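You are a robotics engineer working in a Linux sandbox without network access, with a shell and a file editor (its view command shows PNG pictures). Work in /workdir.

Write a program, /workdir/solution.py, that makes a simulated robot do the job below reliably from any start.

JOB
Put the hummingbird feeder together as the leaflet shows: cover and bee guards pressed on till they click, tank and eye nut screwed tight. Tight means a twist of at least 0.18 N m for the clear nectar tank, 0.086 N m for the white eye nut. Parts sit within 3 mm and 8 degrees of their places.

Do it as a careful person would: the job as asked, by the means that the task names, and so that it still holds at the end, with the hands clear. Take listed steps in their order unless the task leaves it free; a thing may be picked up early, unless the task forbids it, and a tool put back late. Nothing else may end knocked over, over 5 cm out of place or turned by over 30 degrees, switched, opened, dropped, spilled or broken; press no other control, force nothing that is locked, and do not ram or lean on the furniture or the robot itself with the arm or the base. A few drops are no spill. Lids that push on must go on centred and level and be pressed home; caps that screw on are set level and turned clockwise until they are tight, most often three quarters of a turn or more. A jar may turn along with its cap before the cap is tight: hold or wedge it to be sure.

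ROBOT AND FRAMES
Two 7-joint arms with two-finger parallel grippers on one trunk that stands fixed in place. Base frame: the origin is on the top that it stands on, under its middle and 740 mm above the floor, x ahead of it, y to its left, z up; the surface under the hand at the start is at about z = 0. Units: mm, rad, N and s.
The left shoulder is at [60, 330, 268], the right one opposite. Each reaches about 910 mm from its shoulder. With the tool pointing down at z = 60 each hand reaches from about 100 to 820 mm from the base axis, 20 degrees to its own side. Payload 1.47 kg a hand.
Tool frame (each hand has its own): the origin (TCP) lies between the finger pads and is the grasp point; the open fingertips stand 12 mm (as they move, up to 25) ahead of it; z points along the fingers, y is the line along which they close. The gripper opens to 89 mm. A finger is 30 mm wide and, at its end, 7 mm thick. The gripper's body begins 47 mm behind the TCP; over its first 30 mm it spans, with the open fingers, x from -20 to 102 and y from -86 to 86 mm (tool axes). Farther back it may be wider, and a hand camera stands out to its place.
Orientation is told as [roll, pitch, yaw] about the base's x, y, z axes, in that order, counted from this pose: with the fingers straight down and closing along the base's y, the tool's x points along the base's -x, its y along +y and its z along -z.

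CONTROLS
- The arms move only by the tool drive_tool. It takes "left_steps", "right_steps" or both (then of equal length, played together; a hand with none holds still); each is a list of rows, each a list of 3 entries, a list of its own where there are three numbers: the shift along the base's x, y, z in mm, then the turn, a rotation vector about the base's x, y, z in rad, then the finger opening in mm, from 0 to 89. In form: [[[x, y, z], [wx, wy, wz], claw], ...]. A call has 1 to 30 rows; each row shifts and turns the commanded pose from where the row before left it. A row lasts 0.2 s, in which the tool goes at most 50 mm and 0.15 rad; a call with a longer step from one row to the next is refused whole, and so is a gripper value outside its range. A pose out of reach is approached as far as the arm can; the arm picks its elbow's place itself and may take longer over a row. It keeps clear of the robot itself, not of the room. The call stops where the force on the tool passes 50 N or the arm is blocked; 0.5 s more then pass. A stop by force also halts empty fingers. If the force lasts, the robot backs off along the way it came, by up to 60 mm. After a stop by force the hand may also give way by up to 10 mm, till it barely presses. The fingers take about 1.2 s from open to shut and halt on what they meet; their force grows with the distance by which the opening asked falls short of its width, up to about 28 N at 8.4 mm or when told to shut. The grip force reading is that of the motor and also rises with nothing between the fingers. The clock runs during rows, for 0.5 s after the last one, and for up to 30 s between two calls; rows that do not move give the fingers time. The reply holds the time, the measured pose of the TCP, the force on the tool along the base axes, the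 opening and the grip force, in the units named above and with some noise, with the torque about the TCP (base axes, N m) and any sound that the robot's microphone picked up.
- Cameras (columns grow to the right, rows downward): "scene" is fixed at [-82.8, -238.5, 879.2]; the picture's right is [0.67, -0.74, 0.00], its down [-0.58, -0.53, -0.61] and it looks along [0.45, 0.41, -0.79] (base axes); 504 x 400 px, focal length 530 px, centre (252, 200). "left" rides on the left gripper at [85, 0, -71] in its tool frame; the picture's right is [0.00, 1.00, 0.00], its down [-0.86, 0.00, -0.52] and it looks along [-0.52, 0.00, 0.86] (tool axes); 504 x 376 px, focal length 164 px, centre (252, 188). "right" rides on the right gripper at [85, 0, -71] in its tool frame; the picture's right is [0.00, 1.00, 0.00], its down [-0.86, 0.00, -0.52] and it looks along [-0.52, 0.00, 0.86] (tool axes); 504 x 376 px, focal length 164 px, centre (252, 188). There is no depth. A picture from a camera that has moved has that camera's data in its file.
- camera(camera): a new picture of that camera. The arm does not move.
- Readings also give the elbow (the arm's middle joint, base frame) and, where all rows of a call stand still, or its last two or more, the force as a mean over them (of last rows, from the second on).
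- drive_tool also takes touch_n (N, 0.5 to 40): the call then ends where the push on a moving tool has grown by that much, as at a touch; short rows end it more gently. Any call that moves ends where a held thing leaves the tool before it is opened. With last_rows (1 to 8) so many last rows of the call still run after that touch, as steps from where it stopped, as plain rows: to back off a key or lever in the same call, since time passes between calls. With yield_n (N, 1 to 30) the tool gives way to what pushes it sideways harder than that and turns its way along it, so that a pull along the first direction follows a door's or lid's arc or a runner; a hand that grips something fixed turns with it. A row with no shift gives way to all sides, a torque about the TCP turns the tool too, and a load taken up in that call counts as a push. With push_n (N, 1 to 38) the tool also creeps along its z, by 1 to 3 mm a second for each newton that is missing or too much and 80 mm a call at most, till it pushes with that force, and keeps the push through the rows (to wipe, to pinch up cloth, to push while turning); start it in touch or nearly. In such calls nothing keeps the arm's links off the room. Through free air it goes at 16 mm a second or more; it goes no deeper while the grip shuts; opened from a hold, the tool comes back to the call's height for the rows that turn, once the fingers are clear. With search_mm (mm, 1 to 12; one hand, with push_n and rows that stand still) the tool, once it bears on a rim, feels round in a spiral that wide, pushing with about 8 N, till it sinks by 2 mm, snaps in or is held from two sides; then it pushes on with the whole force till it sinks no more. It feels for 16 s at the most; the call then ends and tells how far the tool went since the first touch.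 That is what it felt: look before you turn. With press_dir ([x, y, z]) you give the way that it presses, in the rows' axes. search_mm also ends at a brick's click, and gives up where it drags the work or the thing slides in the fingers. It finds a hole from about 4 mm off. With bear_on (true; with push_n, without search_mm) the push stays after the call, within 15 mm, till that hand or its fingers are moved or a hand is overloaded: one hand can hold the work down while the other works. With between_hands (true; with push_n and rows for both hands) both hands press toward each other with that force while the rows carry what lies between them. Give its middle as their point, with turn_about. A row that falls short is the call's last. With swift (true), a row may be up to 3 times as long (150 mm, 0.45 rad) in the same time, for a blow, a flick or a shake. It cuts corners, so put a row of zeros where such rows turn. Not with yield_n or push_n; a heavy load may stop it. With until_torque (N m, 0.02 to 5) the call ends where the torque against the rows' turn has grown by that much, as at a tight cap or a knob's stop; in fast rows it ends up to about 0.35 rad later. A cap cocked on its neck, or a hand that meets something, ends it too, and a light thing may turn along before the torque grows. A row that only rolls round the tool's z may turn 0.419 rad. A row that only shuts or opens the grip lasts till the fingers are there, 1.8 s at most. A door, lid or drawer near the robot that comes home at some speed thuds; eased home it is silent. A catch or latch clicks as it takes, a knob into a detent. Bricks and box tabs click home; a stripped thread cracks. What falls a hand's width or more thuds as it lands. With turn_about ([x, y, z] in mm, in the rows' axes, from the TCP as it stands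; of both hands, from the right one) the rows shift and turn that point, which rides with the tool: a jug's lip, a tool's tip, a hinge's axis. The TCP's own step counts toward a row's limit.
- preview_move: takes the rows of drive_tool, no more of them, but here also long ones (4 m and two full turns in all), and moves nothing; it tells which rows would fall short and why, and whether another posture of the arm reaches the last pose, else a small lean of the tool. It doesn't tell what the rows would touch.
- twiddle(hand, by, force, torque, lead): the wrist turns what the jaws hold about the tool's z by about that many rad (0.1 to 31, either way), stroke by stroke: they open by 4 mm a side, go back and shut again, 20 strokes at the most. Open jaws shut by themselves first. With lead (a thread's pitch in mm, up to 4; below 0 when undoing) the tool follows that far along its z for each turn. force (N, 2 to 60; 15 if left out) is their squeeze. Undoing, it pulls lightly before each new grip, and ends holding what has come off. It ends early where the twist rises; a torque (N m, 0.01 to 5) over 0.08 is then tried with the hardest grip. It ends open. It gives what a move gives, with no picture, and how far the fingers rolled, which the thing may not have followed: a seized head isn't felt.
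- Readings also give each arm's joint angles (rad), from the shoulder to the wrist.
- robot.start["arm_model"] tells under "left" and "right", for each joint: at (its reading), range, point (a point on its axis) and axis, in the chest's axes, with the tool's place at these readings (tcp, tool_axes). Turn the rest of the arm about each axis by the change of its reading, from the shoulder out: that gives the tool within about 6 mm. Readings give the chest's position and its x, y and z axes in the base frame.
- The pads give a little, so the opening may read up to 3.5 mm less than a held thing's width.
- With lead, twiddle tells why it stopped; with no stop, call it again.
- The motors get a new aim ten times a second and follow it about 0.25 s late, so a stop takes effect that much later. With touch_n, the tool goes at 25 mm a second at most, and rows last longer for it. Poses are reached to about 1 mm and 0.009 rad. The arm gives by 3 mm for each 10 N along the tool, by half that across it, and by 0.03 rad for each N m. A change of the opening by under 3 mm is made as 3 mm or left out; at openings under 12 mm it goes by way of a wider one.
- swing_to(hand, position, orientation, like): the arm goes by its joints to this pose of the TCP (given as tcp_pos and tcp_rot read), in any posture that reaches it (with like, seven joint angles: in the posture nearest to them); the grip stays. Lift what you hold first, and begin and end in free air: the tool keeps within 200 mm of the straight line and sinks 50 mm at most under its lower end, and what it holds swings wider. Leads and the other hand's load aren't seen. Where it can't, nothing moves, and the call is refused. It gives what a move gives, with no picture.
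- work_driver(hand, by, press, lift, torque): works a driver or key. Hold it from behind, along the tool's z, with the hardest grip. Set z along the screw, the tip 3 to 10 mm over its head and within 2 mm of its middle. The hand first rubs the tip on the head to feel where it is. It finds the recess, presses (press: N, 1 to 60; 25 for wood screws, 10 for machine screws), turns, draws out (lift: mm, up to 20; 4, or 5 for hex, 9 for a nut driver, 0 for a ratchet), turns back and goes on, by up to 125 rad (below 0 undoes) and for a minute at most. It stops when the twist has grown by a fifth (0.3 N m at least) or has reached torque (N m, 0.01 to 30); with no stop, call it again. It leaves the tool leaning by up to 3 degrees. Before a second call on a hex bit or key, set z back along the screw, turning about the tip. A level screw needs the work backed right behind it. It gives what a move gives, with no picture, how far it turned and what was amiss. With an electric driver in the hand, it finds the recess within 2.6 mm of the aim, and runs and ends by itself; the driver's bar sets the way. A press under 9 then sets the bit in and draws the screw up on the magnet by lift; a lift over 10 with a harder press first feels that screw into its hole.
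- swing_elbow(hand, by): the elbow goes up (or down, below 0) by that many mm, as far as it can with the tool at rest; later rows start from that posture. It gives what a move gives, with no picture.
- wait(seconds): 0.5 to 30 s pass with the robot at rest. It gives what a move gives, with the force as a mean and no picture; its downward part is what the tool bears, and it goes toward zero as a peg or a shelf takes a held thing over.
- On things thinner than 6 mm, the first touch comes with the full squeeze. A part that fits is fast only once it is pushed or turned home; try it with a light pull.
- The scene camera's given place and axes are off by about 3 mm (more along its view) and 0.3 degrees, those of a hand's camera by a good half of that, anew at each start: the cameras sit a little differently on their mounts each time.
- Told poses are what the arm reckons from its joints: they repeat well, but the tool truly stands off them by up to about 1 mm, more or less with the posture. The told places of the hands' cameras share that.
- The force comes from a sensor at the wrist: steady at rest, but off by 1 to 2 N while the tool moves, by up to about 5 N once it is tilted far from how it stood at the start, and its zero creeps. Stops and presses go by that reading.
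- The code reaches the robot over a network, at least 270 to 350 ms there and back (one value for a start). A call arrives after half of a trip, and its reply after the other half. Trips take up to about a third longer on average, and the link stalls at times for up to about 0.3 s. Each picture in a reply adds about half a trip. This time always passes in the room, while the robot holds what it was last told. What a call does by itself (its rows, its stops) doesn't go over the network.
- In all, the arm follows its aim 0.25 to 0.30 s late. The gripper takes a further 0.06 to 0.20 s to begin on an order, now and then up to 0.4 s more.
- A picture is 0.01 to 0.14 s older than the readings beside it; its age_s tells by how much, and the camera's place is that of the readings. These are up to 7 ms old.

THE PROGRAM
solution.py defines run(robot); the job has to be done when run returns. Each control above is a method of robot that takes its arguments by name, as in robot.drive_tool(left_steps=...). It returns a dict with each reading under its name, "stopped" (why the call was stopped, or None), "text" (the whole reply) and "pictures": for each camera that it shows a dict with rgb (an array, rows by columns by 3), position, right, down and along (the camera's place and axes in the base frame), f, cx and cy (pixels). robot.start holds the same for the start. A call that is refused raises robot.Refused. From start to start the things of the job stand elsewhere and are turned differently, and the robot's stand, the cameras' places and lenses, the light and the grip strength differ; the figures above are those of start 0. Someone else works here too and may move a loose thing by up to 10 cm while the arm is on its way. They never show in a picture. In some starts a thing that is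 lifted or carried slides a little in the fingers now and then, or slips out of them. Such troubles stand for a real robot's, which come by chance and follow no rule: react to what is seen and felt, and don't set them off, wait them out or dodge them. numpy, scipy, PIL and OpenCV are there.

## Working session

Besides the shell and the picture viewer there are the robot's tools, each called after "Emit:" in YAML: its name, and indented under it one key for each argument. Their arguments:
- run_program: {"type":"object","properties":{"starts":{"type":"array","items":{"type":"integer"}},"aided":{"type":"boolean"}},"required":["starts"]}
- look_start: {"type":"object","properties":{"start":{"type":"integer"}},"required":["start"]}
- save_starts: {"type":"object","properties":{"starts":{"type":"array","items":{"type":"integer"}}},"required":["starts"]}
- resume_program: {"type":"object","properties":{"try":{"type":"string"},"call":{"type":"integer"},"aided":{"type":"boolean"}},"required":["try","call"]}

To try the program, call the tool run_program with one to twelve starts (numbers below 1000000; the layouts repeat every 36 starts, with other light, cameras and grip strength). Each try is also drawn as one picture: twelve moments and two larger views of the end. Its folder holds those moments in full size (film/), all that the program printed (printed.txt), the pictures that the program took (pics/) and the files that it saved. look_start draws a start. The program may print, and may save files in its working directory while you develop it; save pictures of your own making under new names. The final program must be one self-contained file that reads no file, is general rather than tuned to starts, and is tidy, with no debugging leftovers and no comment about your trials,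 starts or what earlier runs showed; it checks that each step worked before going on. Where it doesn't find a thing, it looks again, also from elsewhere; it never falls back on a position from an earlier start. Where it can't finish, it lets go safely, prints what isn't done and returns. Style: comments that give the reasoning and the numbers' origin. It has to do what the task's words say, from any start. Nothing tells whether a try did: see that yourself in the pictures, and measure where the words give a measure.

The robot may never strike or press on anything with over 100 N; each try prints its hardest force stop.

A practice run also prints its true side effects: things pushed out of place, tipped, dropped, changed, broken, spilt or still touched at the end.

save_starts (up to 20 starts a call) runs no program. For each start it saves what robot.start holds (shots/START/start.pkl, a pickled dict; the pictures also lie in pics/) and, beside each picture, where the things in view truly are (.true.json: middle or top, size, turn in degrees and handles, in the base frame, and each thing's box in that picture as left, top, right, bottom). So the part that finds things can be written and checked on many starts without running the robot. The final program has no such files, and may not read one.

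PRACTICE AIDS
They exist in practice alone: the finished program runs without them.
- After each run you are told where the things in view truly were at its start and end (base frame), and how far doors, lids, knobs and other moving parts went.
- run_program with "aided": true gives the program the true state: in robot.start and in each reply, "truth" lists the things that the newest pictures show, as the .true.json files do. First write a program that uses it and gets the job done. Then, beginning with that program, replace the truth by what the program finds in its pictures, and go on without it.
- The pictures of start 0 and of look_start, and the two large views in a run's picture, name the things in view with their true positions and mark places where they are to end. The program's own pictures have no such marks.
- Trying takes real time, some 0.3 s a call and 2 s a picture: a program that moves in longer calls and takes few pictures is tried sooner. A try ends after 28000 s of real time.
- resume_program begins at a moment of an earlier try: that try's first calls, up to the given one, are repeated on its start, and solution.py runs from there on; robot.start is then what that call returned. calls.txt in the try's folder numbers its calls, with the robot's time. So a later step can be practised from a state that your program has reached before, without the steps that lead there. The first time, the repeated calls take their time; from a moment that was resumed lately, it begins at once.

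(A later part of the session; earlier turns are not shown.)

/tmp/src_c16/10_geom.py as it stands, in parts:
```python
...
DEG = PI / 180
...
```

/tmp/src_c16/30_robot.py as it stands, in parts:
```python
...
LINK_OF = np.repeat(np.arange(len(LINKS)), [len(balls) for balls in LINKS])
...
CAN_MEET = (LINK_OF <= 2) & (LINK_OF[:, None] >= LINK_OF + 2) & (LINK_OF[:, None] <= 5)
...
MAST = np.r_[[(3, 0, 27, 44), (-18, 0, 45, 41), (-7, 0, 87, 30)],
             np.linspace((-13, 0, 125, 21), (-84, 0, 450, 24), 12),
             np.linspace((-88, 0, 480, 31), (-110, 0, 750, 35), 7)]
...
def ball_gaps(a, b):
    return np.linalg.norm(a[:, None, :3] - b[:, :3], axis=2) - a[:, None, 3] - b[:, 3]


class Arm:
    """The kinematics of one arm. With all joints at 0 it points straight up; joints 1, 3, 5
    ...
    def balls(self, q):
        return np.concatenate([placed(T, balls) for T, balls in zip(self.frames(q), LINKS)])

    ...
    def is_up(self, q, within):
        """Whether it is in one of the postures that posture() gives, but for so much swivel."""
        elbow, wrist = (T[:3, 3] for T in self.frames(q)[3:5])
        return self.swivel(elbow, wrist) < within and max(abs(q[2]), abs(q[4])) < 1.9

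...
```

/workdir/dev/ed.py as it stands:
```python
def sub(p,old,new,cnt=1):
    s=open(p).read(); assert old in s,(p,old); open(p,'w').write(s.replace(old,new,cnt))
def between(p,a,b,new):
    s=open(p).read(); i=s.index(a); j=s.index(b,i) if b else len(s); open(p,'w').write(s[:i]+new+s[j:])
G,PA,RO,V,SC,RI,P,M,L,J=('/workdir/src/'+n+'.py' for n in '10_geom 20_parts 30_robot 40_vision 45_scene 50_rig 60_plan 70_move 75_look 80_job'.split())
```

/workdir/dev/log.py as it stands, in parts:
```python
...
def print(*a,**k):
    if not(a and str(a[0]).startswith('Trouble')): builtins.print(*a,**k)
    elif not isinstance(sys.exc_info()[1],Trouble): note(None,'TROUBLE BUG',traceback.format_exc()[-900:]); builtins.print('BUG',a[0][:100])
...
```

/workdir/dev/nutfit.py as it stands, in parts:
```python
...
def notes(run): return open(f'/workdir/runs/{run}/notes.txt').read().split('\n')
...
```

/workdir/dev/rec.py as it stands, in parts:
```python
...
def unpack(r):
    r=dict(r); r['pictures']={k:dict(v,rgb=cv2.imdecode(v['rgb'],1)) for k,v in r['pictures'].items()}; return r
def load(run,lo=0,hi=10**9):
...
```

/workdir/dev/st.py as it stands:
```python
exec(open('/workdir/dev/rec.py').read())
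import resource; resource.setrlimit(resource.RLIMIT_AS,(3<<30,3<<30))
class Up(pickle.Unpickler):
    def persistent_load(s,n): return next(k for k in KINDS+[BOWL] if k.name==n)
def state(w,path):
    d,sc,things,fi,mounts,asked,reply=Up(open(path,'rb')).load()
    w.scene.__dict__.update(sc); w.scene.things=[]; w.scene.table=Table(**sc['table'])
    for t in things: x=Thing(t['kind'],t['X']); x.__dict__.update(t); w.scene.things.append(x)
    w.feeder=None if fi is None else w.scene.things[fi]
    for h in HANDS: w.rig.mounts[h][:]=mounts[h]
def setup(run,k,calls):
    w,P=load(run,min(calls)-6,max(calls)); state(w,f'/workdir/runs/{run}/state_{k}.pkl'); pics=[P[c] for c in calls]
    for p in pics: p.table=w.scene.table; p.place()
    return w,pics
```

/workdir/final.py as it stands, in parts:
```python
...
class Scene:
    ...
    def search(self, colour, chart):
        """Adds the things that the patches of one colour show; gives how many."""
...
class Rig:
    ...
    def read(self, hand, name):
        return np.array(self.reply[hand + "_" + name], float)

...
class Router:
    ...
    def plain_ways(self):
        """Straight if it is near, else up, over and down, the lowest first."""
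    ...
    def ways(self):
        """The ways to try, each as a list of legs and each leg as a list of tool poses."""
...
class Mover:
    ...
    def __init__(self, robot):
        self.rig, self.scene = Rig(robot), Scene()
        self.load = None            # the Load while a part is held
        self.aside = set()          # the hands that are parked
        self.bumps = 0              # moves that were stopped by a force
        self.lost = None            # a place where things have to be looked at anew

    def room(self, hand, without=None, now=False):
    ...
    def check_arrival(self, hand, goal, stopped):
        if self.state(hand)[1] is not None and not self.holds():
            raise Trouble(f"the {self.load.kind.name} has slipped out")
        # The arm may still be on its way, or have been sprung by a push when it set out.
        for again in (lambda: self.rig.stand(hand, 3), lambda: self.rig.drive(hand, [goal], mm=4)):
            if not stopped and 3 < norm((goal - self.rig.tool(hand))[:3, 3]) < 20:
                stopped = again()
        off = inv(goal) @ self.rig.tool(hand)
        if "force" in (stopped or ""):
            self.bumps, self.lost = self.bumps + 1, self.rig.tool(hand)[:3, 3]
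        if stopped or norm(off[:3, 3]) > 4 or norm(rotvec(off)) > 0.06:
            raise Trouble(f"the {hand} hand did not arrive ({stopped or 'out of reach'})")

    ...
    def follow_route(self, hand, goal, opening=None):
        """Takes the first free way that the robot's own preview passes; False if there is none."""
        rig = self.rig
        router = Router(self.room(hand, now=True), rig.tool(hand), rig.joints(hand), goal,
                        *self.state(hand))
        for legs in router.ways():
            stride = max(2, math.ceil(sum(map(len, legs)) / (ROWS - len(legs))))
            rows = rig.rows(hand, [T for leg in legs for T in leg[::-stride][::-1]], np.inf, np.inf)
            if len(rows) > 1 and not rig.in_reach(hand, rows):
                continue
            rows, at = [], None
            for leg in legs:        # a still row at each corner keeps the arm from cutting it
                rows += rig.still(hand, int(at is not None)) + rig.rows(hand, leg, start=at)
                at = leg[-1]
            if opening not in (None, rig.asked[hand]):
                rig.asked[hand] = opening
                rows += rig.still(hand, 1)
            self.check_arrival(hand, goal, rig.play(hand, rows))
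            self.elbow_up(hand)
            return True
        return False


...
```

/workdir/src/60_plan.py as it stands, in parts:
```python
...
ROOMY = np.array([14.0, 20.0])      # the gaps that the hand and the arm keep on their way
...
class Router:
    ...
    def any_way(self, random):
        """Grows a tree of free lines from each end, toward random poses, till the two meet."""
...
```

```bash
cd /workdir && grep -n "class Router" -A92 src/60_plan.py; sed -n 60,175p src/30_robot.py; grep -c "did not arrive" runs/0[3-9]*/notes.txt | grep -v ":0"
```

```text
97:class Router:
98-    """Finds free ways from the tool pose start (in posture q) to goal, as lists of polar poses.
99-    A straight line between those is an arc about the shoulder, so it neither crosses the arm's
100-    foot nor winds up the last joint."""
101-
102-    def __init__(self, room, start, q, goal, opening, load):
103-        self.room, self.arm, self.hand = room, room.arm, (opening, load)
104-        self.ends = [self.arm.polar(T, q if planned is None else planned)
105-                     for T, planned in ((T, self.arm.posture(T)) for T in (start, goal))]
106-        self.at_ends = [room.gaps(T, opening, load) for T in (start, goal)]
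107-        self.wanted = ROOMY
108-
109-    def reach(self, a, b):
110-        """The last free pose on the line from a to b. The way's ends may lie close to things;
111-        from there on the gaps have to widen by 1 mm in 20."""
112-        length, done, step = span(a, b), 0.0, 8.0
113-        while done < length:
114-            v = a + (b - a) * min(1.0, (done + step) / length)
115-            least = np.min([self.wanted] + [gaps - 2 + 0.05 * span(v, end)
116-                                            for gaps, end in zip(self.at_ends, self.ends)], 0)
117-            gaps = self.room.gaps(self.arm.pose_at(*v), *self.hand)
118-            if (gaps < least).any():
119-                return a + (b - a) * done / length
120-            done, step = done + step, max(gaps.min(), 8.0)
121-        return b
122-
123-    def free(self, *way):
124-        return all(self.reach(a, b) is b for a, b in zip(way, way[1:]))
125-
126-    def climb(self, end, z):
127-        """The way from one end to height z: straight up, or first back along the fingers."""
128-        T = self.arm.pose_at(*end)
129-        for by in (0, 70, 150):
130-            via = self.arm.polar(backed(T, by))
131-            via[3] = end[3] + wrap(via[3] - end[3])
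132-            way = [end, via, np.r_[via[:2], max(z, via[2]), via[3:]]]
133-            if self.free(*way):
134-                return way
135-        return None
136-
137-    def plain_ways(self):
138-        """Straight if it is near, else up, over and down, the lowest first."""
139-        a, b = self.ends
140-        if norm((b - a)[:3] * (a[1], 1, 1)) < 130 and self.free(a, b):
141-            yield [a, b]
142-        for z in max(a[2], b[2]) + np.array([0, 30, 70, 120, 180, 260]):
143-            first = self.climb(a, z)
144-            last = first and self.climb(b, z)
145-            if last and self.free(first[-1], last[-1]):
146-                yield first + last[::-1]
147-
148-    def any_way(self, random):
149-        """Grows a tree of free lines from each end, toward random poses, till the two meet."""
150-        azimuths = sorted(end[0] for end in self.ends)
151-        low = np.array([azimuths[0] - 0.7, 150, 50, -2.5, -0.5, -0.5])
152-        high = np.array([azimuths[1] + 0.7, 650, 480, 2.5, 0.5, 0.5])
153-        trees = [[[end]] for end in self.ends]      # each branch is the whole way from its root
154-
155-        def grow(tree, aim, loose):
156-            branch = min(tree, key=lambda way: span(way[-1], aim))
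157-            aim = np.where(loose, aim, branch[-1]) if not loose.all() else aim
158-            tip = self.reach(branch[-1], aim)
159-            if tip is aim or span(branch[-1], tip) > 15:
160-                tree.append(branch + [tip])
161-                return tip
162-            return None
163-
164-        for k in range(500):
165-            tip = grow(trees[k % 2], random.uniform(low, high), random.random(6) < 0.6)
166-            if tip is not None and grow(trees[1 - k % 2], tip, np.ones(6, bool)) is tip:
167-                way, short = trees[0][-1] + trees[1][-1][-2::-1], [0]
168-                while short[-1] < len(way) - 1:     # leave out the corners that aren't needed
169-                    at = short[-1]
170-                    short.append(next((n for n in range(len(way) - 1, at + 1, -1)
171-                                       if self.free(way[at], way[n])), at + 1))
172-                return [way[n] for n in short]
173-        return None
174-
175-    def ways(self):
176-        """The ways to try, each as a list of legs and each leg as a list of tool poses."""
177-        def found():
178-            yield from itertools.islice(self.plain_ways(), 3)
179-            for seed, more in enumerate((0, 12, 25)):
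180-                self.wanted = ROOMY + (0, more)
181-                way = self.any_way(np.random.default_rng(seed))
182-                if way is None:
183-                    return
184-                yield way
185-
186-        for way in found():
187-            legs = [np.linspace(a, b, 1 + math.ceil(span(a, b) / 45))[1:]
188-                    for a, b in zip(way, way[1:]) if span(a, b) > 0.01]
189-            yield [[self.arm.pose_at(*v) for v in leg] for leg in legs or [way[-1:]]]
    return np.stack([c, o, s, o, o + 1, o, -s, o, c], -1).reshape(np.shape(a) + (3, 3))


def about_z(a):
    c, s, o = np.cos(a), np.sin(a), np.zeros_like(a)
    return np.stack([c, -s, o, s, c, o, o, o, o + 1], -1).reshape(np.shape(a) + (3, 3))


def mirrored(*balls):
    return np.array([(x, side * y, z, r) for x, y, z, r in balls
                     for side in (1, -1)[:1 + (y > 0)]], float)


def placed(T, balls):
    return np.c_[apply(T, balls[:, :3]), balls[:, 3]]


# The links as balls (x, y, z, radius) in their own frames: foot, shoulder, upper arm, forearm,
# wrist, hand and open fingers. They are fitted to where preview_move says that the robot would
# meet itself, which they foretell within 8 mm.
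LINKS = [mirrored((0, 0, 0, 72), (13, 0, 68, 65), (7, 0, 140, 59), (-70, 0, 35, 40)),
         mirrored((0, 0, -74, 64), (21, 0, 0, 47), (-7, 83, 3, 53)),
         mirrored((-30, 52, 86, 68), (-11, 0, 161, 72), (20, 0, 230, 58), (52, 30, 293, 60)),
         mirrored((-60, 0, 50, 58), (-77, 0, 110, 50), (-77, 0, 170, 45), (-78, 15, 215, 38),
                  (-83, 38, 258, 38), (-78, 25, 300, 36), (-78, 40, 341, 39)),
         mirrored((15, 19, 5, 52), (-40, 40, 0, 40)),
         mirrored((0, 0, -116, 51), (92, 0, -83, 21), (-27, 0, -90, 36), (0, 0, -172, 45),
                  (0, 0, -228, 38)),
         mirrored((0, 44, -3, 23), (0, 72, -64, 16))]
LINK_OF = np.repeat(np.arange(len(LINKS)), [len(balls) for balls in LINKS])
# Which of them can meet: the foot, the shoulder and the upper arm, any link past their next.
CAN_MEET = (LINK_OF <= 2) & (LINK_OF[:, None] >= LINK_OF + 2) & (LINK_OF[:, None] <= 5)
# The robot keeps its fingers out of a drum round each arm's foot; they may reach in under it.
FOOT = Kind("arm's foot", None,
            [lathe([(0, 0), (66, 0), (66, 33), (83, 33), (83, 105), (0, 105)], 48)],
            0, (0, 0, 0), [])
# The stand of the overhead camera between the arms.
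MAST = np.r_[[(3, 0, 27, 44), (-18, 0, 45, 41), (-7, 0, 87, 30)],
             np.linspace((-13, 0, 125, 21), (-84, 0, 450, 24), 12),
             np.linspace((-88, 0, 480, 31), (-110, 0, 750, 35), 7)]
CAMERA = np.array([85.0, 0, -71])       # in the tool's frame


def with_cables(balls):
    """An arm's balls, widened to take in all that shows of it in a picture."""
    return balls + np.outer(LINK_OF > 0, (0, 0, 0, 16))


def ball_gaps(a, b):
    return np.linalg.norm(a[:, None, :3] - b[:, :3], axis=2) - a[:, None, 3] - b[:, 3]


class Arm:
    """The kinematics of one arm. With all joints at 0 it points straight up; joints 1, 3, 5
    and 7 then turn about z and the others about y. The links are those of arm_model."""

    UPPER = np.array([52.5, 0, 293.0])      # shoulder to elbow
    FORE = np.array([-77.5, 0, 342.5])      # elbow to wrist
    HAND = np.array([-76.0, 0, 246.8])      # wrist to TCP

    def __init__(self, start, hand):
        model = start["arm_model"][hand]
        self.shoulder = np.array(start["chest position"]) + model["point"][0]
        self.limits = np.array(model["range"])
        mirror = np.sign(model["axis"][0][2])       # the left arm's joints count the other way
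        self.signs = np.array([mirror, 1, mirror, 1, mirror, 1, mirror])
        self.side = np.sign(self.shoulder[1])

    def frames(self, q):
        """The poses of the LINKS at the joint readings q."""
        q = np.asarray(q, float) * self.signs
        R1 = about_z(q[0])
        R3 = R1 @ about_y(q[1]) @ about_z(q[2])
        R4 = R3 @ about_y(q[3])
        R6 = R4 @ about_z(q[4]) @ about_y(q[5])
        elbow = self.shoulder + R3 @ self.UPPER
        wrist = elbow + R4 @ self.FORE
        tool = pose(wrist + R6 @ self.HAND, R6 @ about_z(q[6] + PI))
        return [pose(self.shoulder * (1, 1, 0)), pose(self.shoulder, R1), pose(self.shoulder, R3),
                pose(elbow, R4), pose(wrist, R6), tool, tool]

    def balls(self, q):
        return np.concatenate([placed(T, balls) for T, balls in zip(self.frames(q), LINKS)])

    def postures(self, T):
        """All postures that reach T, the last joint taken in steps of 3 degrees.

        That joint fixes the wrist's place, its distance fixes the elbow's bend, and the forearm
        must be square to the sixth axis. Gives joint readings, elbows and wrists."""
        q7 = np.tile(np.arange(-PI, PI, 3 * DEG), 2)
        branch = np.repeat([1.0, -1.0], len(q7) // 2)
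        R6 = T[:3, :3] @ about_z(-q7 - PI)
        wrist = T[:3, 3] - R6 @ self.HAND
        d = wrist - self.shoulder
        span = np.linalg.norm(d, axis=1)
        d /= span[:, None]
        a, b = norm(self.UPPER), norm(self.FORE)
        bend = (span ** 2 - a * a - b * b) / (2 * a * b)
        q4 = (math.atan2(*self.UPPER[::2]) - math.atan2(*self.FORE[::2])
              + np.arccos(np.clip(bend, -1, 1)))
        in_plane = self.UPPER + about_y(q4) @ self.FORE
        lean = np.arctan2(in_plane[:, 0], in_plane[:, 2])
        y6 = R6[:, :, 1]
        along = (d * y6).sum(1)
        e1 = y6 - along[:, None] * d
        size = np.maximum(np.linalg.norm(e1, axis=1), 1e-9)
        e1 /= size[:, None]
        k = -along / size / np.tan(q4 - lean)
        ok = (np.abs(bend) < 1) & (np.abs(k) < 1)
        across = branch * np.sqrt(np.maximum(1 - k * k, 0))
        u = k[:, None] * e1 + across[:, None] * np.cross(d, e1)
        y3, z3 = np.cross(d, u), np.cos(lean)[:, None] * d - np.sin(lean)[:, None] * u
        y3, z3, R6, q4, q7, wrist = (x[ok] for x in (y3, z3, R6, q4, q7, wrist))
        R3 = np.stack([np.cross(y3, z3), y3, z3], 2)
        rest = np.swapaxes(R3 @ about_y(q4), 1, 2) @ R6
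        q = np.stack([np.arctan2(z3[:, 1], z3[:, 0]), np.arccos(np.clip(z3[:, 2], -1, 1)),
runs/031_start10/notes.txt:2
runs/033_start17/notes.txt:5
runs/037_start34/notes.txt:3
runs/037_start8/notes.txt:3
runs/058_start81/notes.txt:5
```

```bash
cd /workdir && sed -n 175,225p src/30_robot.py; grep -h "did not arrive" runs/037_start*/notes.txt runs/033_start17/notes.txt runs/031_start10/notes.txt | cut -c1-200; cat > /tmp/t.py <<'E'
exec(open('/workdir/dev/rec.py').read())
f=open('/workdir/runs/058_start81/record.pkl','rb'); st=unpack(pickle.load(f)); arm=Arm(st,'right'); n=0
while n<772:
    c,r=pickle.load(f); n+=1
    if n>=725 and not isinstance(r,str) and 'right_joint angles' in r and c!='camera':
        q=np.array(r['right_joint angles']); B=arm.balls(q)
        g=ball_gaps(B,B); print(n,c[:7],q,np.array(r['right_elbow']),'up',arm.is_up(q,24*DEG),arm.is_up(q,45*DEG),'self %.0f'%g[CAN_MEET].min(),'mast %.0f'%ball_gaps(B[LINK_OF>1],MAST).min())
    if n in(752,755,767): print(r['text'][:400])
E
python3 /tmp/t.py
```

```text
        q = np.stack([np.arctan2(z3[:, 1], z3[:, 0]), np.arccos(np.clip(z3[:, 2], -1, 1)),
                      np.arctan2(R3[:, 2, 1], -R3[:, 2, 0]), q4,
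                      np.arctan2(-rest[:, 0, 1], rest[:, 1, 1]),
                      np.arctan2(-rest[:, 2, 0], rest[:, 2, 2]), q7], 1)
        twin = q * (1, -1, 1, 1, 1, 1, 1) + (PI, 0, PI, 0, 0, 0, 0)      # the shoulder's other way
        q = np.r_[q, twin]
        q[:, [0, 2]] = wrap(q[:, [0, 2]])
        q *= self.signs
        ok = ((q > self.limits[:, 0] + 0.01) & (q < self.limits[:, 1] - 0.01))[:, :6].all(1)
        elbow = self.shoulder + R3 @ self.UPPER
        return q[ok], np.r_[elbow, elbow][ok], np.r_[wrist, wrist][ok]

    def swivel(self, elbow, wrist):
        """How far the elbow is swung out of the upright plane through shoulder and wrist."""
        d, v = wrist - self.shoulder, elbow - self.shoulder
        side = np.cross(d, EZ)
        up = np.cross(side, d) / np.linalg.norm(d, axis=-1, keepdims=True)
        return np.abs(np.arctan2((v * side).sum(-1), (v * up).sum(-1)))

    def is_up(self, q, within):
        """Whether it is in one of the postures that posture() gives, but for so much swivel."""
        elbow, wrist = (T[:3, 3] for T in self.frames(q)[3:5])
        return self.swivel(elbow, wrist) < within and max(abs(q[2]), abs(q[4])) < 1.9

    def posture(self, T):
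        """The elbow-up posture that reaches T with room left in all joints, or None.

        The arm moves its joints as little as it can, so it stays in this family of postures,
        in which its links are well above the hand."""
        q, elbow, wrist = self.postures(T)
        swivel = self.swivel(elbow, wrist)
        ok = ((swivel < 15 * DEG) & (np.abs(q[:, 2]) < PI / 2) & (q[:, 3] > 0.75) & (q[:, 3] < 3.06)
              & (np.abs(q[:, 4]) < 1.5))
        if not ok.any():
            return None
        q = q[ok][np.hypot(swivel[ok], 0.25 * q[ok, 4]).argmin()]
        return q if abs(q[6]) < 2.9 else None

    def polar(self, T, q=None):
        """T as seen from the shoulder: azimuth, radius, height, roll (0: the camera outward) and
        lean (2). The roll is wound as the last joint is in posture q."""
        p = T[:3, 3] - self.shoulder
        R = rot(-EZ * heading(p)) @ T[:3, :3]
        lean = align(-EZ, R[:, 2])
        wound = 0.0 if q is None else -self.signs[6] * q[6]
        roll = wound + wrap(heading(rot(-lean) @ R[:, 0]) - wound)
        return np.array([heading(p), norm(p[:2]), T[2, 3], roll, lean[0], lean[1]])

    def pose_at(self, azimuth, radius, z, roll=0.0, lean_x=0.0, lean_y=0.0):
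        return pose(self.shoulder * (1, 1, 0) + radius * level(azimuth) + z * EZ,
                    rot(EZ * azimuth) @ rot((lean_x, lean_y, 0)) @ down(roll + PI))
#800 1367s TROUBLE the right hand did not arrive (out of reach)
#810 1385s TROUBLE the right hand did not arrive (out of reach)
#820 1404s TROUBLE the right hand did not arrive (out of reach)
#561 946s TROUBLE the left hand did not arrive (out of reach)
#572 970s TROUBLE the left hand did not arrive (out of reach)
#584 995s TROUBLE the left hand did not arrive (out of reach)
#1692 3452s TROUBLE the right hand did not arrive (stopped in row 30 (right hand): the force on the tool passed its limit at 52 N (the readings are from after the stop); the commanded pose is now the 
#1697 3468s TROUBLE the left hand did not arrive (out of reach)
#1699 3593s TROUBLE the left hand did not arrive (out of reach)
#1794 3733s TROUBLE the left hand did not arrive (out of reach)
#2378 5038s TROUBLE the left hand did not arrive (out of reach)
#628 1337s TROUBLE the right hand did not arrive (out of reach)
#637 1355s TROUBLE the right hand did not arrive (out of reach)
725 drive_t [ 1.73  0.76 -0.41  2.29 -0.24 -0.79  0.39] [ 42.9 -93.  446.9] up True True self 86 mast 46
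726 drive_t [ 1.72  0.68 -0.41  2.33 -0.27 -0.76  0.38] [  47.1 -107.1  465. ] up True True self 89 mast 59
728 drive_t [ 0.11  0.25  0.98  2.21 -1.27  0.34  1.52] [ 155.  -275.   544.9] up True True self 88 mast 204
729 drive_t [ 0.63  0.62  0.81  2.15 -1.93  0.98  2.31] [ 199.  -180.9  485. ] up False False self 77 mast 95
730 swing_e [ 0.89  0.52  0.52  2.14 -1.86  0.83  2.36] [ 156.  -169.9  500.1] up True True self 86 mast 98
733 drive_t [ 0.75  0.51  0.45  2.12 -1.99  0.68  2.34] [ 178.9 -186.9  499.9] up False False self 88 mast 169
734 swing_e [ 0.75  0.51  0.45  2.12 -1.99  0.68  2.34] [ 178.9 -186.9  499.9] up False False self 88 mast 169
736 swing_e [ 0.75  0.51  0.45  2.12 -1.99  0.68  2.34] [ 178.9 -186.9  499.9] up False False self 88 mast 169
738 drive_t [ 0.69  0.52  0.74  0.81 -0.36  1.92  0.71] [ 174.9 -189.   504. ] up False True self 82 mast 209
739 swing_e [ 0.82  0.47  0.47  0.81 -0.22  1.9   0.65] [ 162.  -186.   508.2] up True True self 88 mast 195
740 swing_t [ 0.01 -0.26 -0.01  1.7   0.    1.7   0.01] [  36.  -331.2  565.1] up True True self 91 mast 196
742 drive_t [-1.13 -0.96  2.09  2.12 -0.4  -0.25  1.39] [ -7.9 -80.1 414. ] up False False self 60 mast 1
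743 swing_e [-1.41 -0.83  2.68  1.92  1.3  -0.38 -0.4 ] [ 43.1 -81.  430. ] up False False self 82 mast 36
744 drive_t [-1.44 -0.89  2.71  1.93  1.17 -0.41 -0.25] [ 49.  -72.1 416. ] up False False self 81 mast 32
745 drive_t [-1.42 -0.9   2.69  1.91  1.2  -0.38 -0.28] [ 43.8 -70.8 414. ] up False False self 80 mast 28
746 drive_t [-1.46 -0.87  2.73  1.93  1.14 -0.41 -0.24] [ 53.  -73.8 418.7] up False False self 82 mast 37
747 drive_t [-1.43 -0.89  2.7   1.92  1.18 -0.4  -0.26] [ 46.  -71.1 413.9] up False False self 81 mast 29
748 drive_t [-1.46 -0.92  2.73  1.91  1.13 -0.43 -0.21] [ 51.9 -66.8 407.9] up False False self 81 mast 32
749 drive_t [-1.46 -0.92  2.73  1.91  1.13 -0.43 -0.21] [ 51.9 -66.8 407.9] up False False self 81 mast 32
750 drive_t [-1.38 -0.87  2.68  1.99  1.13 -0.41 -0.18] [ 36.  -76.  420.9] up False False self 81 mast 25
751 swing_e [-1.47 -0.85  2.79  1.96  1.19 -0.47 -0.3 ] [ 54.  -76.8 425. ] up False False self 85 mast 40
every row is in reach
753 drive_t [-0.94 -0.9   2.14  2.29  0.15 -0.25  0.94] [ -48.9 -104.   428. ] up False False self 65 mast -15
754 swing_e [-1.37 -0.73  2.77  2.06  1.31 -0.5  -0.39] [ 32.9 -99.  452.9] up False False self 88 mast 44
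every row is in reach
756 drive_t [-1.01 -0.87  2.32  2.22  0.81 -0.26  0.3 ] [ -38. -101.  431.] up False False self 72 mast -16
757 swing_e [-1.51 -0.71  2.92  2.04  1.33 -0.58 -0.47] [  58.  -100.2  456.1] up False False self 92 mast 63
759 drive_t [-0.98 -0.88  2.27  2.24  0.66 -0.25  0.46] [ -42.9 -102.3  429. ] up False False self 69 mast -19
760 swing_e [-0.98 -0.88  2.27  2.24  0.66 -0.25  0.46] [ -43.  -101.9  428.2] up False False self 69 mast -19
762 drive_t [-0.98 -0.88  2.27  2.24  0.66 -0.25  0.46] [ -43. -102.  429.] up False False self 69 mast -19
763 swing_e [-0.98 -0.88  2.27  2.24  0.66 -0.25  0.46] [ -43.  -102.   427.9] up False False self 69 mast -19
765 drive_t [-0.98 -0.88  2.27  2.24  0.66 -0.25  0.46] [ -43.  -102.   427.9] up False False self 69 mast -19
766 swing_e [-0.98 -0.88  2.27  2.24  0.66 -0.25  0.46] [ -43.  -102.   427.9] up False False self 69 mast -19
every row is in reach
768 drive_t [-1.55 -0.59  2.06  0.82  0.56  1.95  0.3 ] [ 102.1 -144.9  497.9] up False False self 78 mast 123
769 swing_e [-1.62 -0.53  2.27  0.82  0.43  1.92  0.36] [ 109.1 -153.9  502.8] up False False self 84 mast 132
770 swing_t [ 0.   -0.26 -0.01  1.7   0.    1.7  -0.  ] [  35.1 -330.   565.1] up True True self 91 mast 195
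772 drive_t [ 0.66  0.48  0.53  1.36 -0.59  0.99 -2.33] [ 183.1 -202.   507.1] up True True self 87 mast 221
```

```bash
cd /workdir && python3 - <<'E'
exec(open('dev/ed.py').read())
sub(P,'''    def ways(self):
        """The ways to try, each as a list of legs and each leg as a list of tool poses."""
        def found():
            yield from itertools.islice(self.plain_ways(), 3)
            for seed, more in enumerate((0, 12, 25)):
                self.wanted = ROOMY + (0, more)
''','''    def ways(self, blocked):
        """The ways to try, each as a list of legs and each leg as a list of tool poses.
        blocked: how many moves in a row have been stopped; each time another way comes first."""
        def found():
            yield from itertools.islice(self.plain_ways(), 0 if blocked % 3 else 3)
            for seed, more in enumerate((0, 12, 25), 3 * blocked):
                self.wanted = ROOMY + (0, more)
''')
sub(M,'router.ways()','router.ways(self.blocked)')
sub(M,'''        self.bumps = 0              # moves that were stopped by a force
''','''        self.bumps = 0              # moves that were stopped by a force
        self.blocked = 0            # moves in a row that were stopped, as by the robot's own body
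''')
sub(M,'''        if "force" in (stopped or ""):
''','''        self.blocked = self.blocked + 1 if stopped else 0
        if "force" in (stopped or ""):
''')
E
grep -n "ways()" src/*.py dev/*.py; cat dev/r1.py; ls runs/058_start81/state_7*; grep -n "def state" -A14 dev/st.py dev/log.py
```

```text
src/60_plan.py:179:            yield from itertools.islice(self.plain_ways(), 0 if blocked % 3 else 3)
def run(robot):
    if RESUME:
        start=pickle.load(open(RESUME.rsplit('/',1)[0]+'/record.pkl','rb'))
        robot.start.update({k:v for k,v in start.items() if k not in robot.start})
    b=Builder(robot); B_.append(b)
    try:
        if RESUME: load_state(b,RESUME); b.tries-=1
        b.build()
        note(b,'END',b.undone()); print('END',b.undone())
    except Exception: traceback.print_exc(file=LOG); LOG.flush(); print(traceback.format_exc()[-600:])
runs/058_start81/state_702.pkl
runs/058_start81/state_750.pkl
runs/058_start81/state_753.pkl
runs/058_start81/state_756.pkl
runs/058_start81/state_759.pkl
runs/058_start81/state_762.pkl
runs/058_start81/state_765.pkl
runs/058_start81/state_798.pkl
dev/st.py:5:def state(w,path):
dev/st.py-6-    d,sc,things,fi,mounts,asked,reply=Up(open(path,'rb')).load()
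dev/st.py-7-    w.scene.__dict__.update(sc); w.scene.things=[]; w.scene.table=Table(**sc['table'])
dev/st.py-8-    for t in things: x=Thing(t['kind'],t['X']); x.__dict__.update(t); w.scene.things.append(x)
dev/st.py-9-    w.feeder=None if fi is None else w.scene.things[fi]
dev/st.py-10-    for h in HANDS: w.rig.mounts[h][:]=mounts[h]
dev/st.py-11-def setup(run,k,calls):
dev/st.py-12-    w,P=load(run,min(calls)-6,max(calls)); state(w,f'/workdir/runs/{run}/state_{k}.pkl'); pics=[P[c] for c in calls]
dev/st.py-13-    for p in pics: p.table=w.scene.table; p.place()
dev/st.py-14-    return w,pics
```

```bash
cd /workdir && python3 - <<'E'
exec(open('dev/ed.py').read())
between(P,'''    def ways(self, blocked):''','''            legs = [np.linspace''','''    def other_ways(self, first_seed):
        """Three random ways, each keeping farther off than the last."""
        for seed, more in enumerate((0, 12, 25), first_seed):
            self.wanted = ROOMY + (0, more)
            way = self.any_way(np.random.default_rng(seed))
            self.wanted = ROOMY
            if way is None:
                return
            yield way

    def ways(self, blocked):
        """The ways to try, each as a list of legs and each leg as a list of tool poses.
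        blocked: how often in a row the arm has been blocked; each time another way comes first."""
        sorts = [itertools.islice(self.plain_ways(), 3), self.other_ways(3 * blocked)]
        for way in itertools.chain(*sorts[::-1 if blocked % 3 else 1]):
''')
sub(M,"self.blocked = self.blocked + 1 if stopped else 0",'self.blocked = self.blocked + 1 if "blocked" in (stopped or "") else 0')
sub(M,"# moves in a row that were stopped, as by the robot's own body","# moves in a row that the robot's own body was in the way of")
E
sed -n 172,196p src/60_plan.py; awk -F'[# ]' '$2>=372 && $2<=600' runs/058_start79/notes.txt | cut -c1-200
```

```text
                return [way[n] for n in short]
        return None

    def other_ways(self, first_seed):
        """Three random ways, each keeping farther off than the last."""
        for seed, more in enumerate((0, 12, 25), first_seed):
            self.wanted = ROOMY + (0, more)
            way = self.any_way(np.random.default_rng(seed))
            self.wanted = ROOMY
            if way is None:
                return
            yield way

    def ways(self, blocked):
        """The ways to try, each as a list of legs and each leg as a list of tool poses.
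        blocked: how often in a row the arm has been blocked; each time another way comes first."""
        sorts = [itertools.islice(self.plain_ways(), 3), self.other_ways(3 * blocked)]
        for way in itertools.chain(*sorts[::-1 if blocked % 3 else 1]):
            legs = [np.linspace(a, b, 1 + math.ceil(span(a, b) / 45))[1:]
                    for a, b in zip(way, way[1:]) if span(a, b) > 0.01]
            yield [[self.arm.pose_at(*v) for v in leg] for leg in legs or [way[-1:]]]


def lowest(T, boxes):
    return float((box_corners(boxes) @ T[2, :3]).min() + T[2, 3])
#372 573s feeder covered basin [448.5 -61.8  16. ] yaw -90.1 tilt 0.0 0.89 turn 0.00 0.89 [448.5 -61.8  16. ] yaw -90.1 tilt 0.0
#372 573s seated flower 0.91 0.69
#372 573s ===== flower try 1
#372 574s plan flower [ 549.4 -490.     0.1] yaw 41.9 tilt 0.7 right Seat cost 0.64 w 32.4 lean 1>0 to [449. -16.  28.]
#377 580s inspect flower True [ 549.4 -490.5    0.1] yaw 42.0 tilt 0.6  19
#377 580s plan flower [ 549.4 -490.5    0.1] yaw 42.0 tilt 0.6 right Seat cost 0.64 w 32.4 lean 1>0 to [449. -16.  28.]
#389 600s TROUBLE the flower has slipped out
#394 608s ===== flower try 2
#394 609s plan flower [ 612.8 -310.8   11.3] yaw 27.2 tilt 179.6 right Spot cost 10.20 w 16.2 lean 37>58 to [ 500. -334.   26.]
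#399 621s inspect flower True [ 613.4 -309.6   11.4] yaw 27.6 tilt 178.5  19
#399 622s plan flower [ 613.4 -309.6   11.4] yaw 27.6 tilt 178.5 right Spot cost 10.17 w 16.2 lean 36>58 to [ 500. -334.   26.]
#413 646s held flower [2.77 0.39 1.49] [-0.08 10.01  0.68] moved 4.36 found 0.36 0.64
#413 646s SLIP
#419 661s ===== flower try 3
#419 669s plan flower [ 500.3 -334.6   24.7] yaw 0.3 tilt 82.8 right Spot cost 2.70 w 32.4 lean 38>45 to [ 500. -340.    0.]
#425 682s inspect flower True [ 495.6 -369.7   11.3] yaw 42.1 tilt 179.3  19
#425 683s plan flower [ 495.6 -369.7   11.3] yaw 42.1 tilt 179.3 right Spot cost 10.19 w 16.2 lean 37>58 to [ 500. -334.   26.]
#432 699s inspect flower True [ 495.8 -368.4   11.2] yaw 42.2 tilt 179.7  19
#432 699s plan flower [ 495.8 -368.4   11.2] yaw 42.2 tilt 179.7 right Spot cost 10.21 w 16.2 lean 37>58 to [ 500. -334.   26.]
#450 736s held flower [1.9  0.56 0.56] [-0.03 10.33  0.15] moved 2.83 found 0.55 0.69
#457 748s ===== flower try 4
#457 755s plan flower [ 500.  -334.2   26.4] yaw -0.1 tilt 84.5 right Spot cost 2.76 w 32.4 lean 40>45 to [ 500. -340.    0.]
#463 767s inspect flower True [ 488.9 -352.9   11.2] yaw 41.9 tilt 179.9  19
#463 768s plan flower [ 488.9 -352.9   11.2] yaw 41.9 tilt 179.9 right Spot cost 10.21 w 16.2 lean 37>58 to [ 500. -334.   26.]
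#469 773s inspect flower True [ 489.3 -352.9   11.2] yaw 41.8 tilt 179.8  19
#469 774s plan flower [ 489.3 -352.9   11.2] yaw 41.8 tilt 179.8 right Spot cost 10.21 w 16.2 lean 37>58 to [ 501. -335.   26.]
#481 794s held flower [-0.56  0.21  1.91] [-0.28  0.47 -0.25] moved 0.94 found 0.81 0.92
#492 817s ===== flower try 5
#492 825s plan flower [ 501.2 -334.3   25.4] yaw 165.0 tilt 84.5 right Spot cost 2.76 w 32.4 lean 39>45 to [ 500. -340.    0.]
#498 837s inspect flower True [ 501.9 -381.7   11.3] yaw 23.1 tilt 179.4  19
#498 838s plan flower [ 501.9 -381.7   11.3] yaw 23.1 tilt 179.4 right Spot cost 10.19 w 16.2 lean 37>58 to [ 500. -334.   26.]
#504 847s inspect flower True [ 503.1 -381.3   11.2] yaw 23.2 tilt 179.8  19
#504 848s plan flower [ 503.1 -381.3   11.2] yaw 23.2 tilt 179.8 right Spot cost 10.20 w 16.2 lean 37>58 to [ 501. -335.   26.]
#516 865s held flower [ 0.33  0.27 -0.29] [ 0.23 -0.72  0.26] moved 0.41 found 0.78 0.84
#526 883s ===== flower try 6
#526 891s plan flower [ 501.5 -334.    26.8] yaw 165.4 tilt 84.4 right Spot cost 2.76 w 32.4 lean 39>45 to [ 500. -340.    0.]
#532 901s inspect flower True [ 501.8 -367.7   11.3] yaw 11.4 tilt 179.4  19
#532 903s plan flower [ 501.8 -367.7   11.3] yaw 11.4 tilt 179.4 right Spot cost 10.20 w 16.2 lean 37>58 to [ 500. -334.   26.]
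#537 912s inspect flower True [ 503.  -367.7   11.3] yaw 10.8 tilt 179.6  19
#537 912s plan flower [ 503.  -367.7   11.3] yaw 10.8 tilt 179.6 right Spot cost 10.20 w 16.2 lean 37>58 to [ 500. -334.   26.]
#555 937s held flower [1.   0.81 1.06] [0.22 8.83 2.47] moved 2.57 found 0.51 0.66
#565 951s ===== flower try 7
#565 960s plan flower [ 499.1 -334.1   26.5] yaw 0.4 tilt 84.6 right Spot cost 2.76 w 32.4 lean 40>45 to [ 500. -340.    0.]
#571 969s inspect flower True [ 501.5 -329.2    0.1] yaw -8.0 tilt 0.4  19
#571 969s plan flower [ 501.5 -329.2    0.1] yaw -8.0 tilt 0.4 right Seat cost 0.64 w 32.4 lean 0>0 to [449. -16.  28.]
#587 988s held flower [ 1.34 -0.2  -0.34] [-0.17  0.29 -0.16] moved 1.06 found 0.65 0.73
#587 988s feeder covered basin [448.2 -61.5  16. ] yaw -90.0 tilt 0.0 0.86 turn 0.00 0.86 [448.2 -61.5  16. ] yaw -90.0 tilt 0.0
#591 1000s touch flower [ 0.11 -0.14  0.15]
#598 1006s feeder covered basin [447.9 -60.6  16. ] yaw -89.5 tilt 0.0 0.91 turn 0.00 0.91 [447.9 -60.6  16. ] yaw -89.5 tilt 0.0
#598 1006s seated flower 0.91 0.73
#598 1006s ===== bee guard try 1
#598 1008s plan bee guard [313.3   2.2   0. ] yaw -11.1 tilt 0.1 right Seat cost 0.85 w 16.0 lean 0>0 to [494. -60.  39.]
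```

```bash
cd /workdir && python3 - <<'E'
import glob,re
for f in sorted(glob.glob('runs/0[3-9]*/notes.txt')):
    L=open(f).read().split('\n'); seq=[]; cur=None
    for l in L:
        m=re.search(r'inspect (flower|bee guard|ant moat|rain hat|cover|perch) True .*tilt (\S+)',l)
        if m: cur=(m[1],float(m[2]))
        m=re.search(r'plan (.*?) \[.*lean (\S+)',l)
        if m: ln=m[2]
        if ' held ' in l and cur: seq.append((cur[0],round(cur[1]),ln)); cur=None
    o=[]
    for a,b in zip(seq,seq[1:]):
        if a[0]==b[0] and a[1]>150 and a[0]!='perch': o.append(f"{a[0][-5:]} {a[1]}({a[2]})>{b[1]}")
    if o: print(f.split('/')[1],'; '.join(o))
E
sed -n 268,335p src/60_plan.py; grep -n "FLOWER = " -B3 -A14 src/20_parts.py; sed -n 14,62p src/20_parts.py
```

```text
034_start21 guard 180(53>18)>90
040_start70 lower 180(37>58)>180; lower 180(38>58)>180; lower 180(38>58)>180; lower 180(38>58)>0
058_start79 lower 178(36>58)>180; lower 180(37>58)>180; lower 180(37>58)>180; lower 180(37>58)>180; lower 180(37>58)>0
        self.poses = [X @ S for S in (kind.spins(24) if twins else [np.eye(4)])]

    def bound(self, grasps):
        """For each grasp, the least that it can cost here."""
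        lean = lean_of(grasps.G)
        usable = lean < self.lean
        if self.screwed:
            usable = (lean < DEG) & (np.linalg.norm(grasps.G[:, :2, 3], axis=1) < 0.1)
        return np.where(usable, (lean / (20 * DEG)) ** 2, np.inf)

    def options(self, G, width):
        """(Cost beyond the bound, the part's pose) for a hand that holds the part at G."""
        return [(0.0, X) for X in self.poses]


class Spot:
    """A place on the table, where the part is to lie with direction d pointing down."""

    entry, screwed = 12.0, False

    def __init__(self, kind, d, xy):
        self.kind, self.xy = kind, xy
        self.lie = kind.lie_of(kind.lying(d, 0, xy))[0]
        self.downs = np.array([S[:3, :3] @ d for S in kind.spins(24)])

    def lean(self, G):
        """How far a hand that holds the part at G has to lean for it to lie so."""
        return math.acos(min(1.0, (self.downs @ G[:3, 2]).max()))

    def bound(self, grasps):
        lean = np.arccos(np.clip((grasps.G[:, :3, 2] @ self.downs.T).max(1), -1, 1))
        return (np.minimum(lean, MAX_LEAN) / (50 * DEG)) ** 2 + np.maximum(lean - MAX_LEAN, 0) * 2

    def options(self, G, width):
        """Where the hand can't turn a small part all the way, it lets go where the part will
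        topple the rest, and a little over the table if the fingers would reach it first."""
        kind, small = self.kind, self.kind.radius < SMALL
        lie = self.downs[(self.downs @ G[:3, 2]).argmax()]
        lean, axis = angle_between(lie, G[:3, 2]), unit(np.cross(lie, G[:3, 2]))
        boxes, least = hand_boxes(open_for(width), width), max(0.0, lean - MAX_LEAN)
        best = (np.inf, None, None)
        for short in np.arange(least, min(lean, 86 * DEG) + 1e-6, 4 * DEG):
            d, beyond = (rot(axis * a) @ lie for a in (short, short + 10 * DEG))
            if short > 0 and not (small and kind.falls_to(beyond) == self.lie):
                break
            drop = max(0.0, 2.0 - lowest(kind.lying(d, 0, self.xy) @ G, boxes))
            cost = 2 * (short - least) + drop * (1.5 if kind is NUT else 0.25)  # a nut is top-heavy
            if drop <= (15 if small else 0) and cost < best[0]:
                best = (cost, d, drop)
        cost, d, drop = best
        return [] if d is None else [(cost, shifted(kind.lying(d, k * PI / 12, self.xy), drop * EZ))
                                     for k in range(24)]


class Plan:
    """The hand and grasp that take a part (tool poses: pick, lifted), and where it is let go."""

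    def __init__(self, cost, hand, G, width, poses, rest, goal):
        self.cost, self.hand, self.G, self.width = cost, hand, G, width
        (self.pick, self.lifted), self.rest, self.goal = poses, rest, goal


class Planner:
    """Searches the grasps of one part with one hand, from the most promising on.
    least: the narrowest gap that the fingers may leave to other things."""

    def __init__(self, room, hand, kind, least=1.0):
        self.room, self.hand, self.kind, self.arm, self.least = room, hand, kind, room.arm, least
140-              ((33, 0, 2.4), EY, 40.0, 0, 2.5)],
141-             count=4, creases=False)
142-# Five petals: one pad bears on a petal's tip, the other on the two petals opposite.
143:FLOWER = Kind("flower", "white",
144-              [lathe([(4.7, 0), (8.1, 0), (8.1, 11.2), (4.7, 11.2)], 20)]
145-              + [apply(spin(EZ, k * 2 * PI / 5), petal()) for k in range(5)],
146-              5, (0, 0, 7.0), [UPRIGHT, UPTURNED],
147-              [((1, 0, 9), EX, 32.4, 0, 0), ((0, 0, 2), EX, 16.2, 1, 0.5),
148-               ((1, -3, 9), level(18 * DEG), 33.4, 0, 1.5)], count=4)
149-GUARD = Kind("bee guard", "yellow",
150-             [lathe([(0, 0), (7.9, 0), (7.9, 10.7), (6.3, 10.8), (5.3, 13.5), (1.5, 15.6),
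151-                     (0, 15.6)], 20)],
152-             0, (0, 0, 6), [UPRIGHT, ON_SIDE, UPTURNED],
153-             [((0, 0, 7), EY, 16.0, 1, 0), ((0, 0, 10), EY, 16.0, 1, 1.0)],
154-             count=4, creases=False, bore=4.6)
155-TANK = Kind("tank", "white",
156-            [lathe([(0, 0), (15.8, 0), (15.8, 21.6), (26.8, 35.5), (26.8, 110), (25.2, 116),
157-                    (20.8, 120.4), (14.8, TANK_TOP), (4, TANK_TOP), (4, STEM_TOP - 1.5),
    symmetric twins. creases: whether its inner edges are crisp enough to be measured. glare: the
    width of a shiny floor in it, which mirrors the room instead of showing its colour. bore: the
    radius of a hole in its underside that looks dark.
    """

    def __init__(self, name, colour, solids, fold, weight_at, lies, grips=(), count=1,
                 creases=True, glare=0.0, bore=0.0):
        self.name, self.colour, self.fold, self.count = name, colour, fold, count
        self.solids, self.mesh, self.creases, self.glare = solids, Mesh(solids), creases, glare
        self.weight_at, self.bore = np.array(weight_at, float), bore
        corners = self.mesh.corners
        self.hull = corners[ConvexHull(corners).vertices]
        self.middle = (corners.min(0) + corners.max(0)) / 2
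        if fold != 1:
            self.middle[:2] = 0
        self.radius = float(np.linalg.norm(corners - self.middle, axis=1).max())
        self.cell = self.radius / (12 if self.radius < 40 else 22)      # of its outline templates
        self.fine = self.mesh.cloud(0.7 * self.cell)
        self.cloud = self.mesh.cloud(max(2.0, self.radius / 22))        # for collision checks
        self.lies = [unit(d) for d in lies]
        self.grips, self.falls = grips, {}
        self.box = np.c_[corners.min(0), corners.max(0)].reshape(1, 6)

    def settle(self, d):
        """Set down with direction d lowest, it topples till its weight can sink no further."""
        d, step = unit(d), 0.04
        arms = self.hull - self.weight_at
        ring = np.arange(36) * PI / 18
        while step > 1e-3:
            u = unit(np.cross(d, EY if abs(d[1]) < 0.9 else EX))
            near = d * math.cos(step) + math.sin(step) * (np.outer(np.cos(ring), u)
                                                          + np.outer(np.sin(ring), np.cross(d, u)))
            heights = (arms @ near.T).max(0)
            if heights.min() < (arms @ d).max() - 1e-3:
                d = near[heights.argmin()]
            else:
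                step /= 2
        return d

    def falls_to(self, d):
        """The index of the way of lying that it topples into from there (None: another)."""
        key = tuple(np.round(d, 2))
        if key not in self.falls:
            lie, off = self.lie_of(self.lying(self.settle(d), 0, (0, 0)))
            self.falls[key] = lie if off < 10 * DEG else None
        return self.falls[key]

    def lying(self, d, yaw, xy):
        """Its pose on the table with direction d pointing down and its middle over xy."""
```

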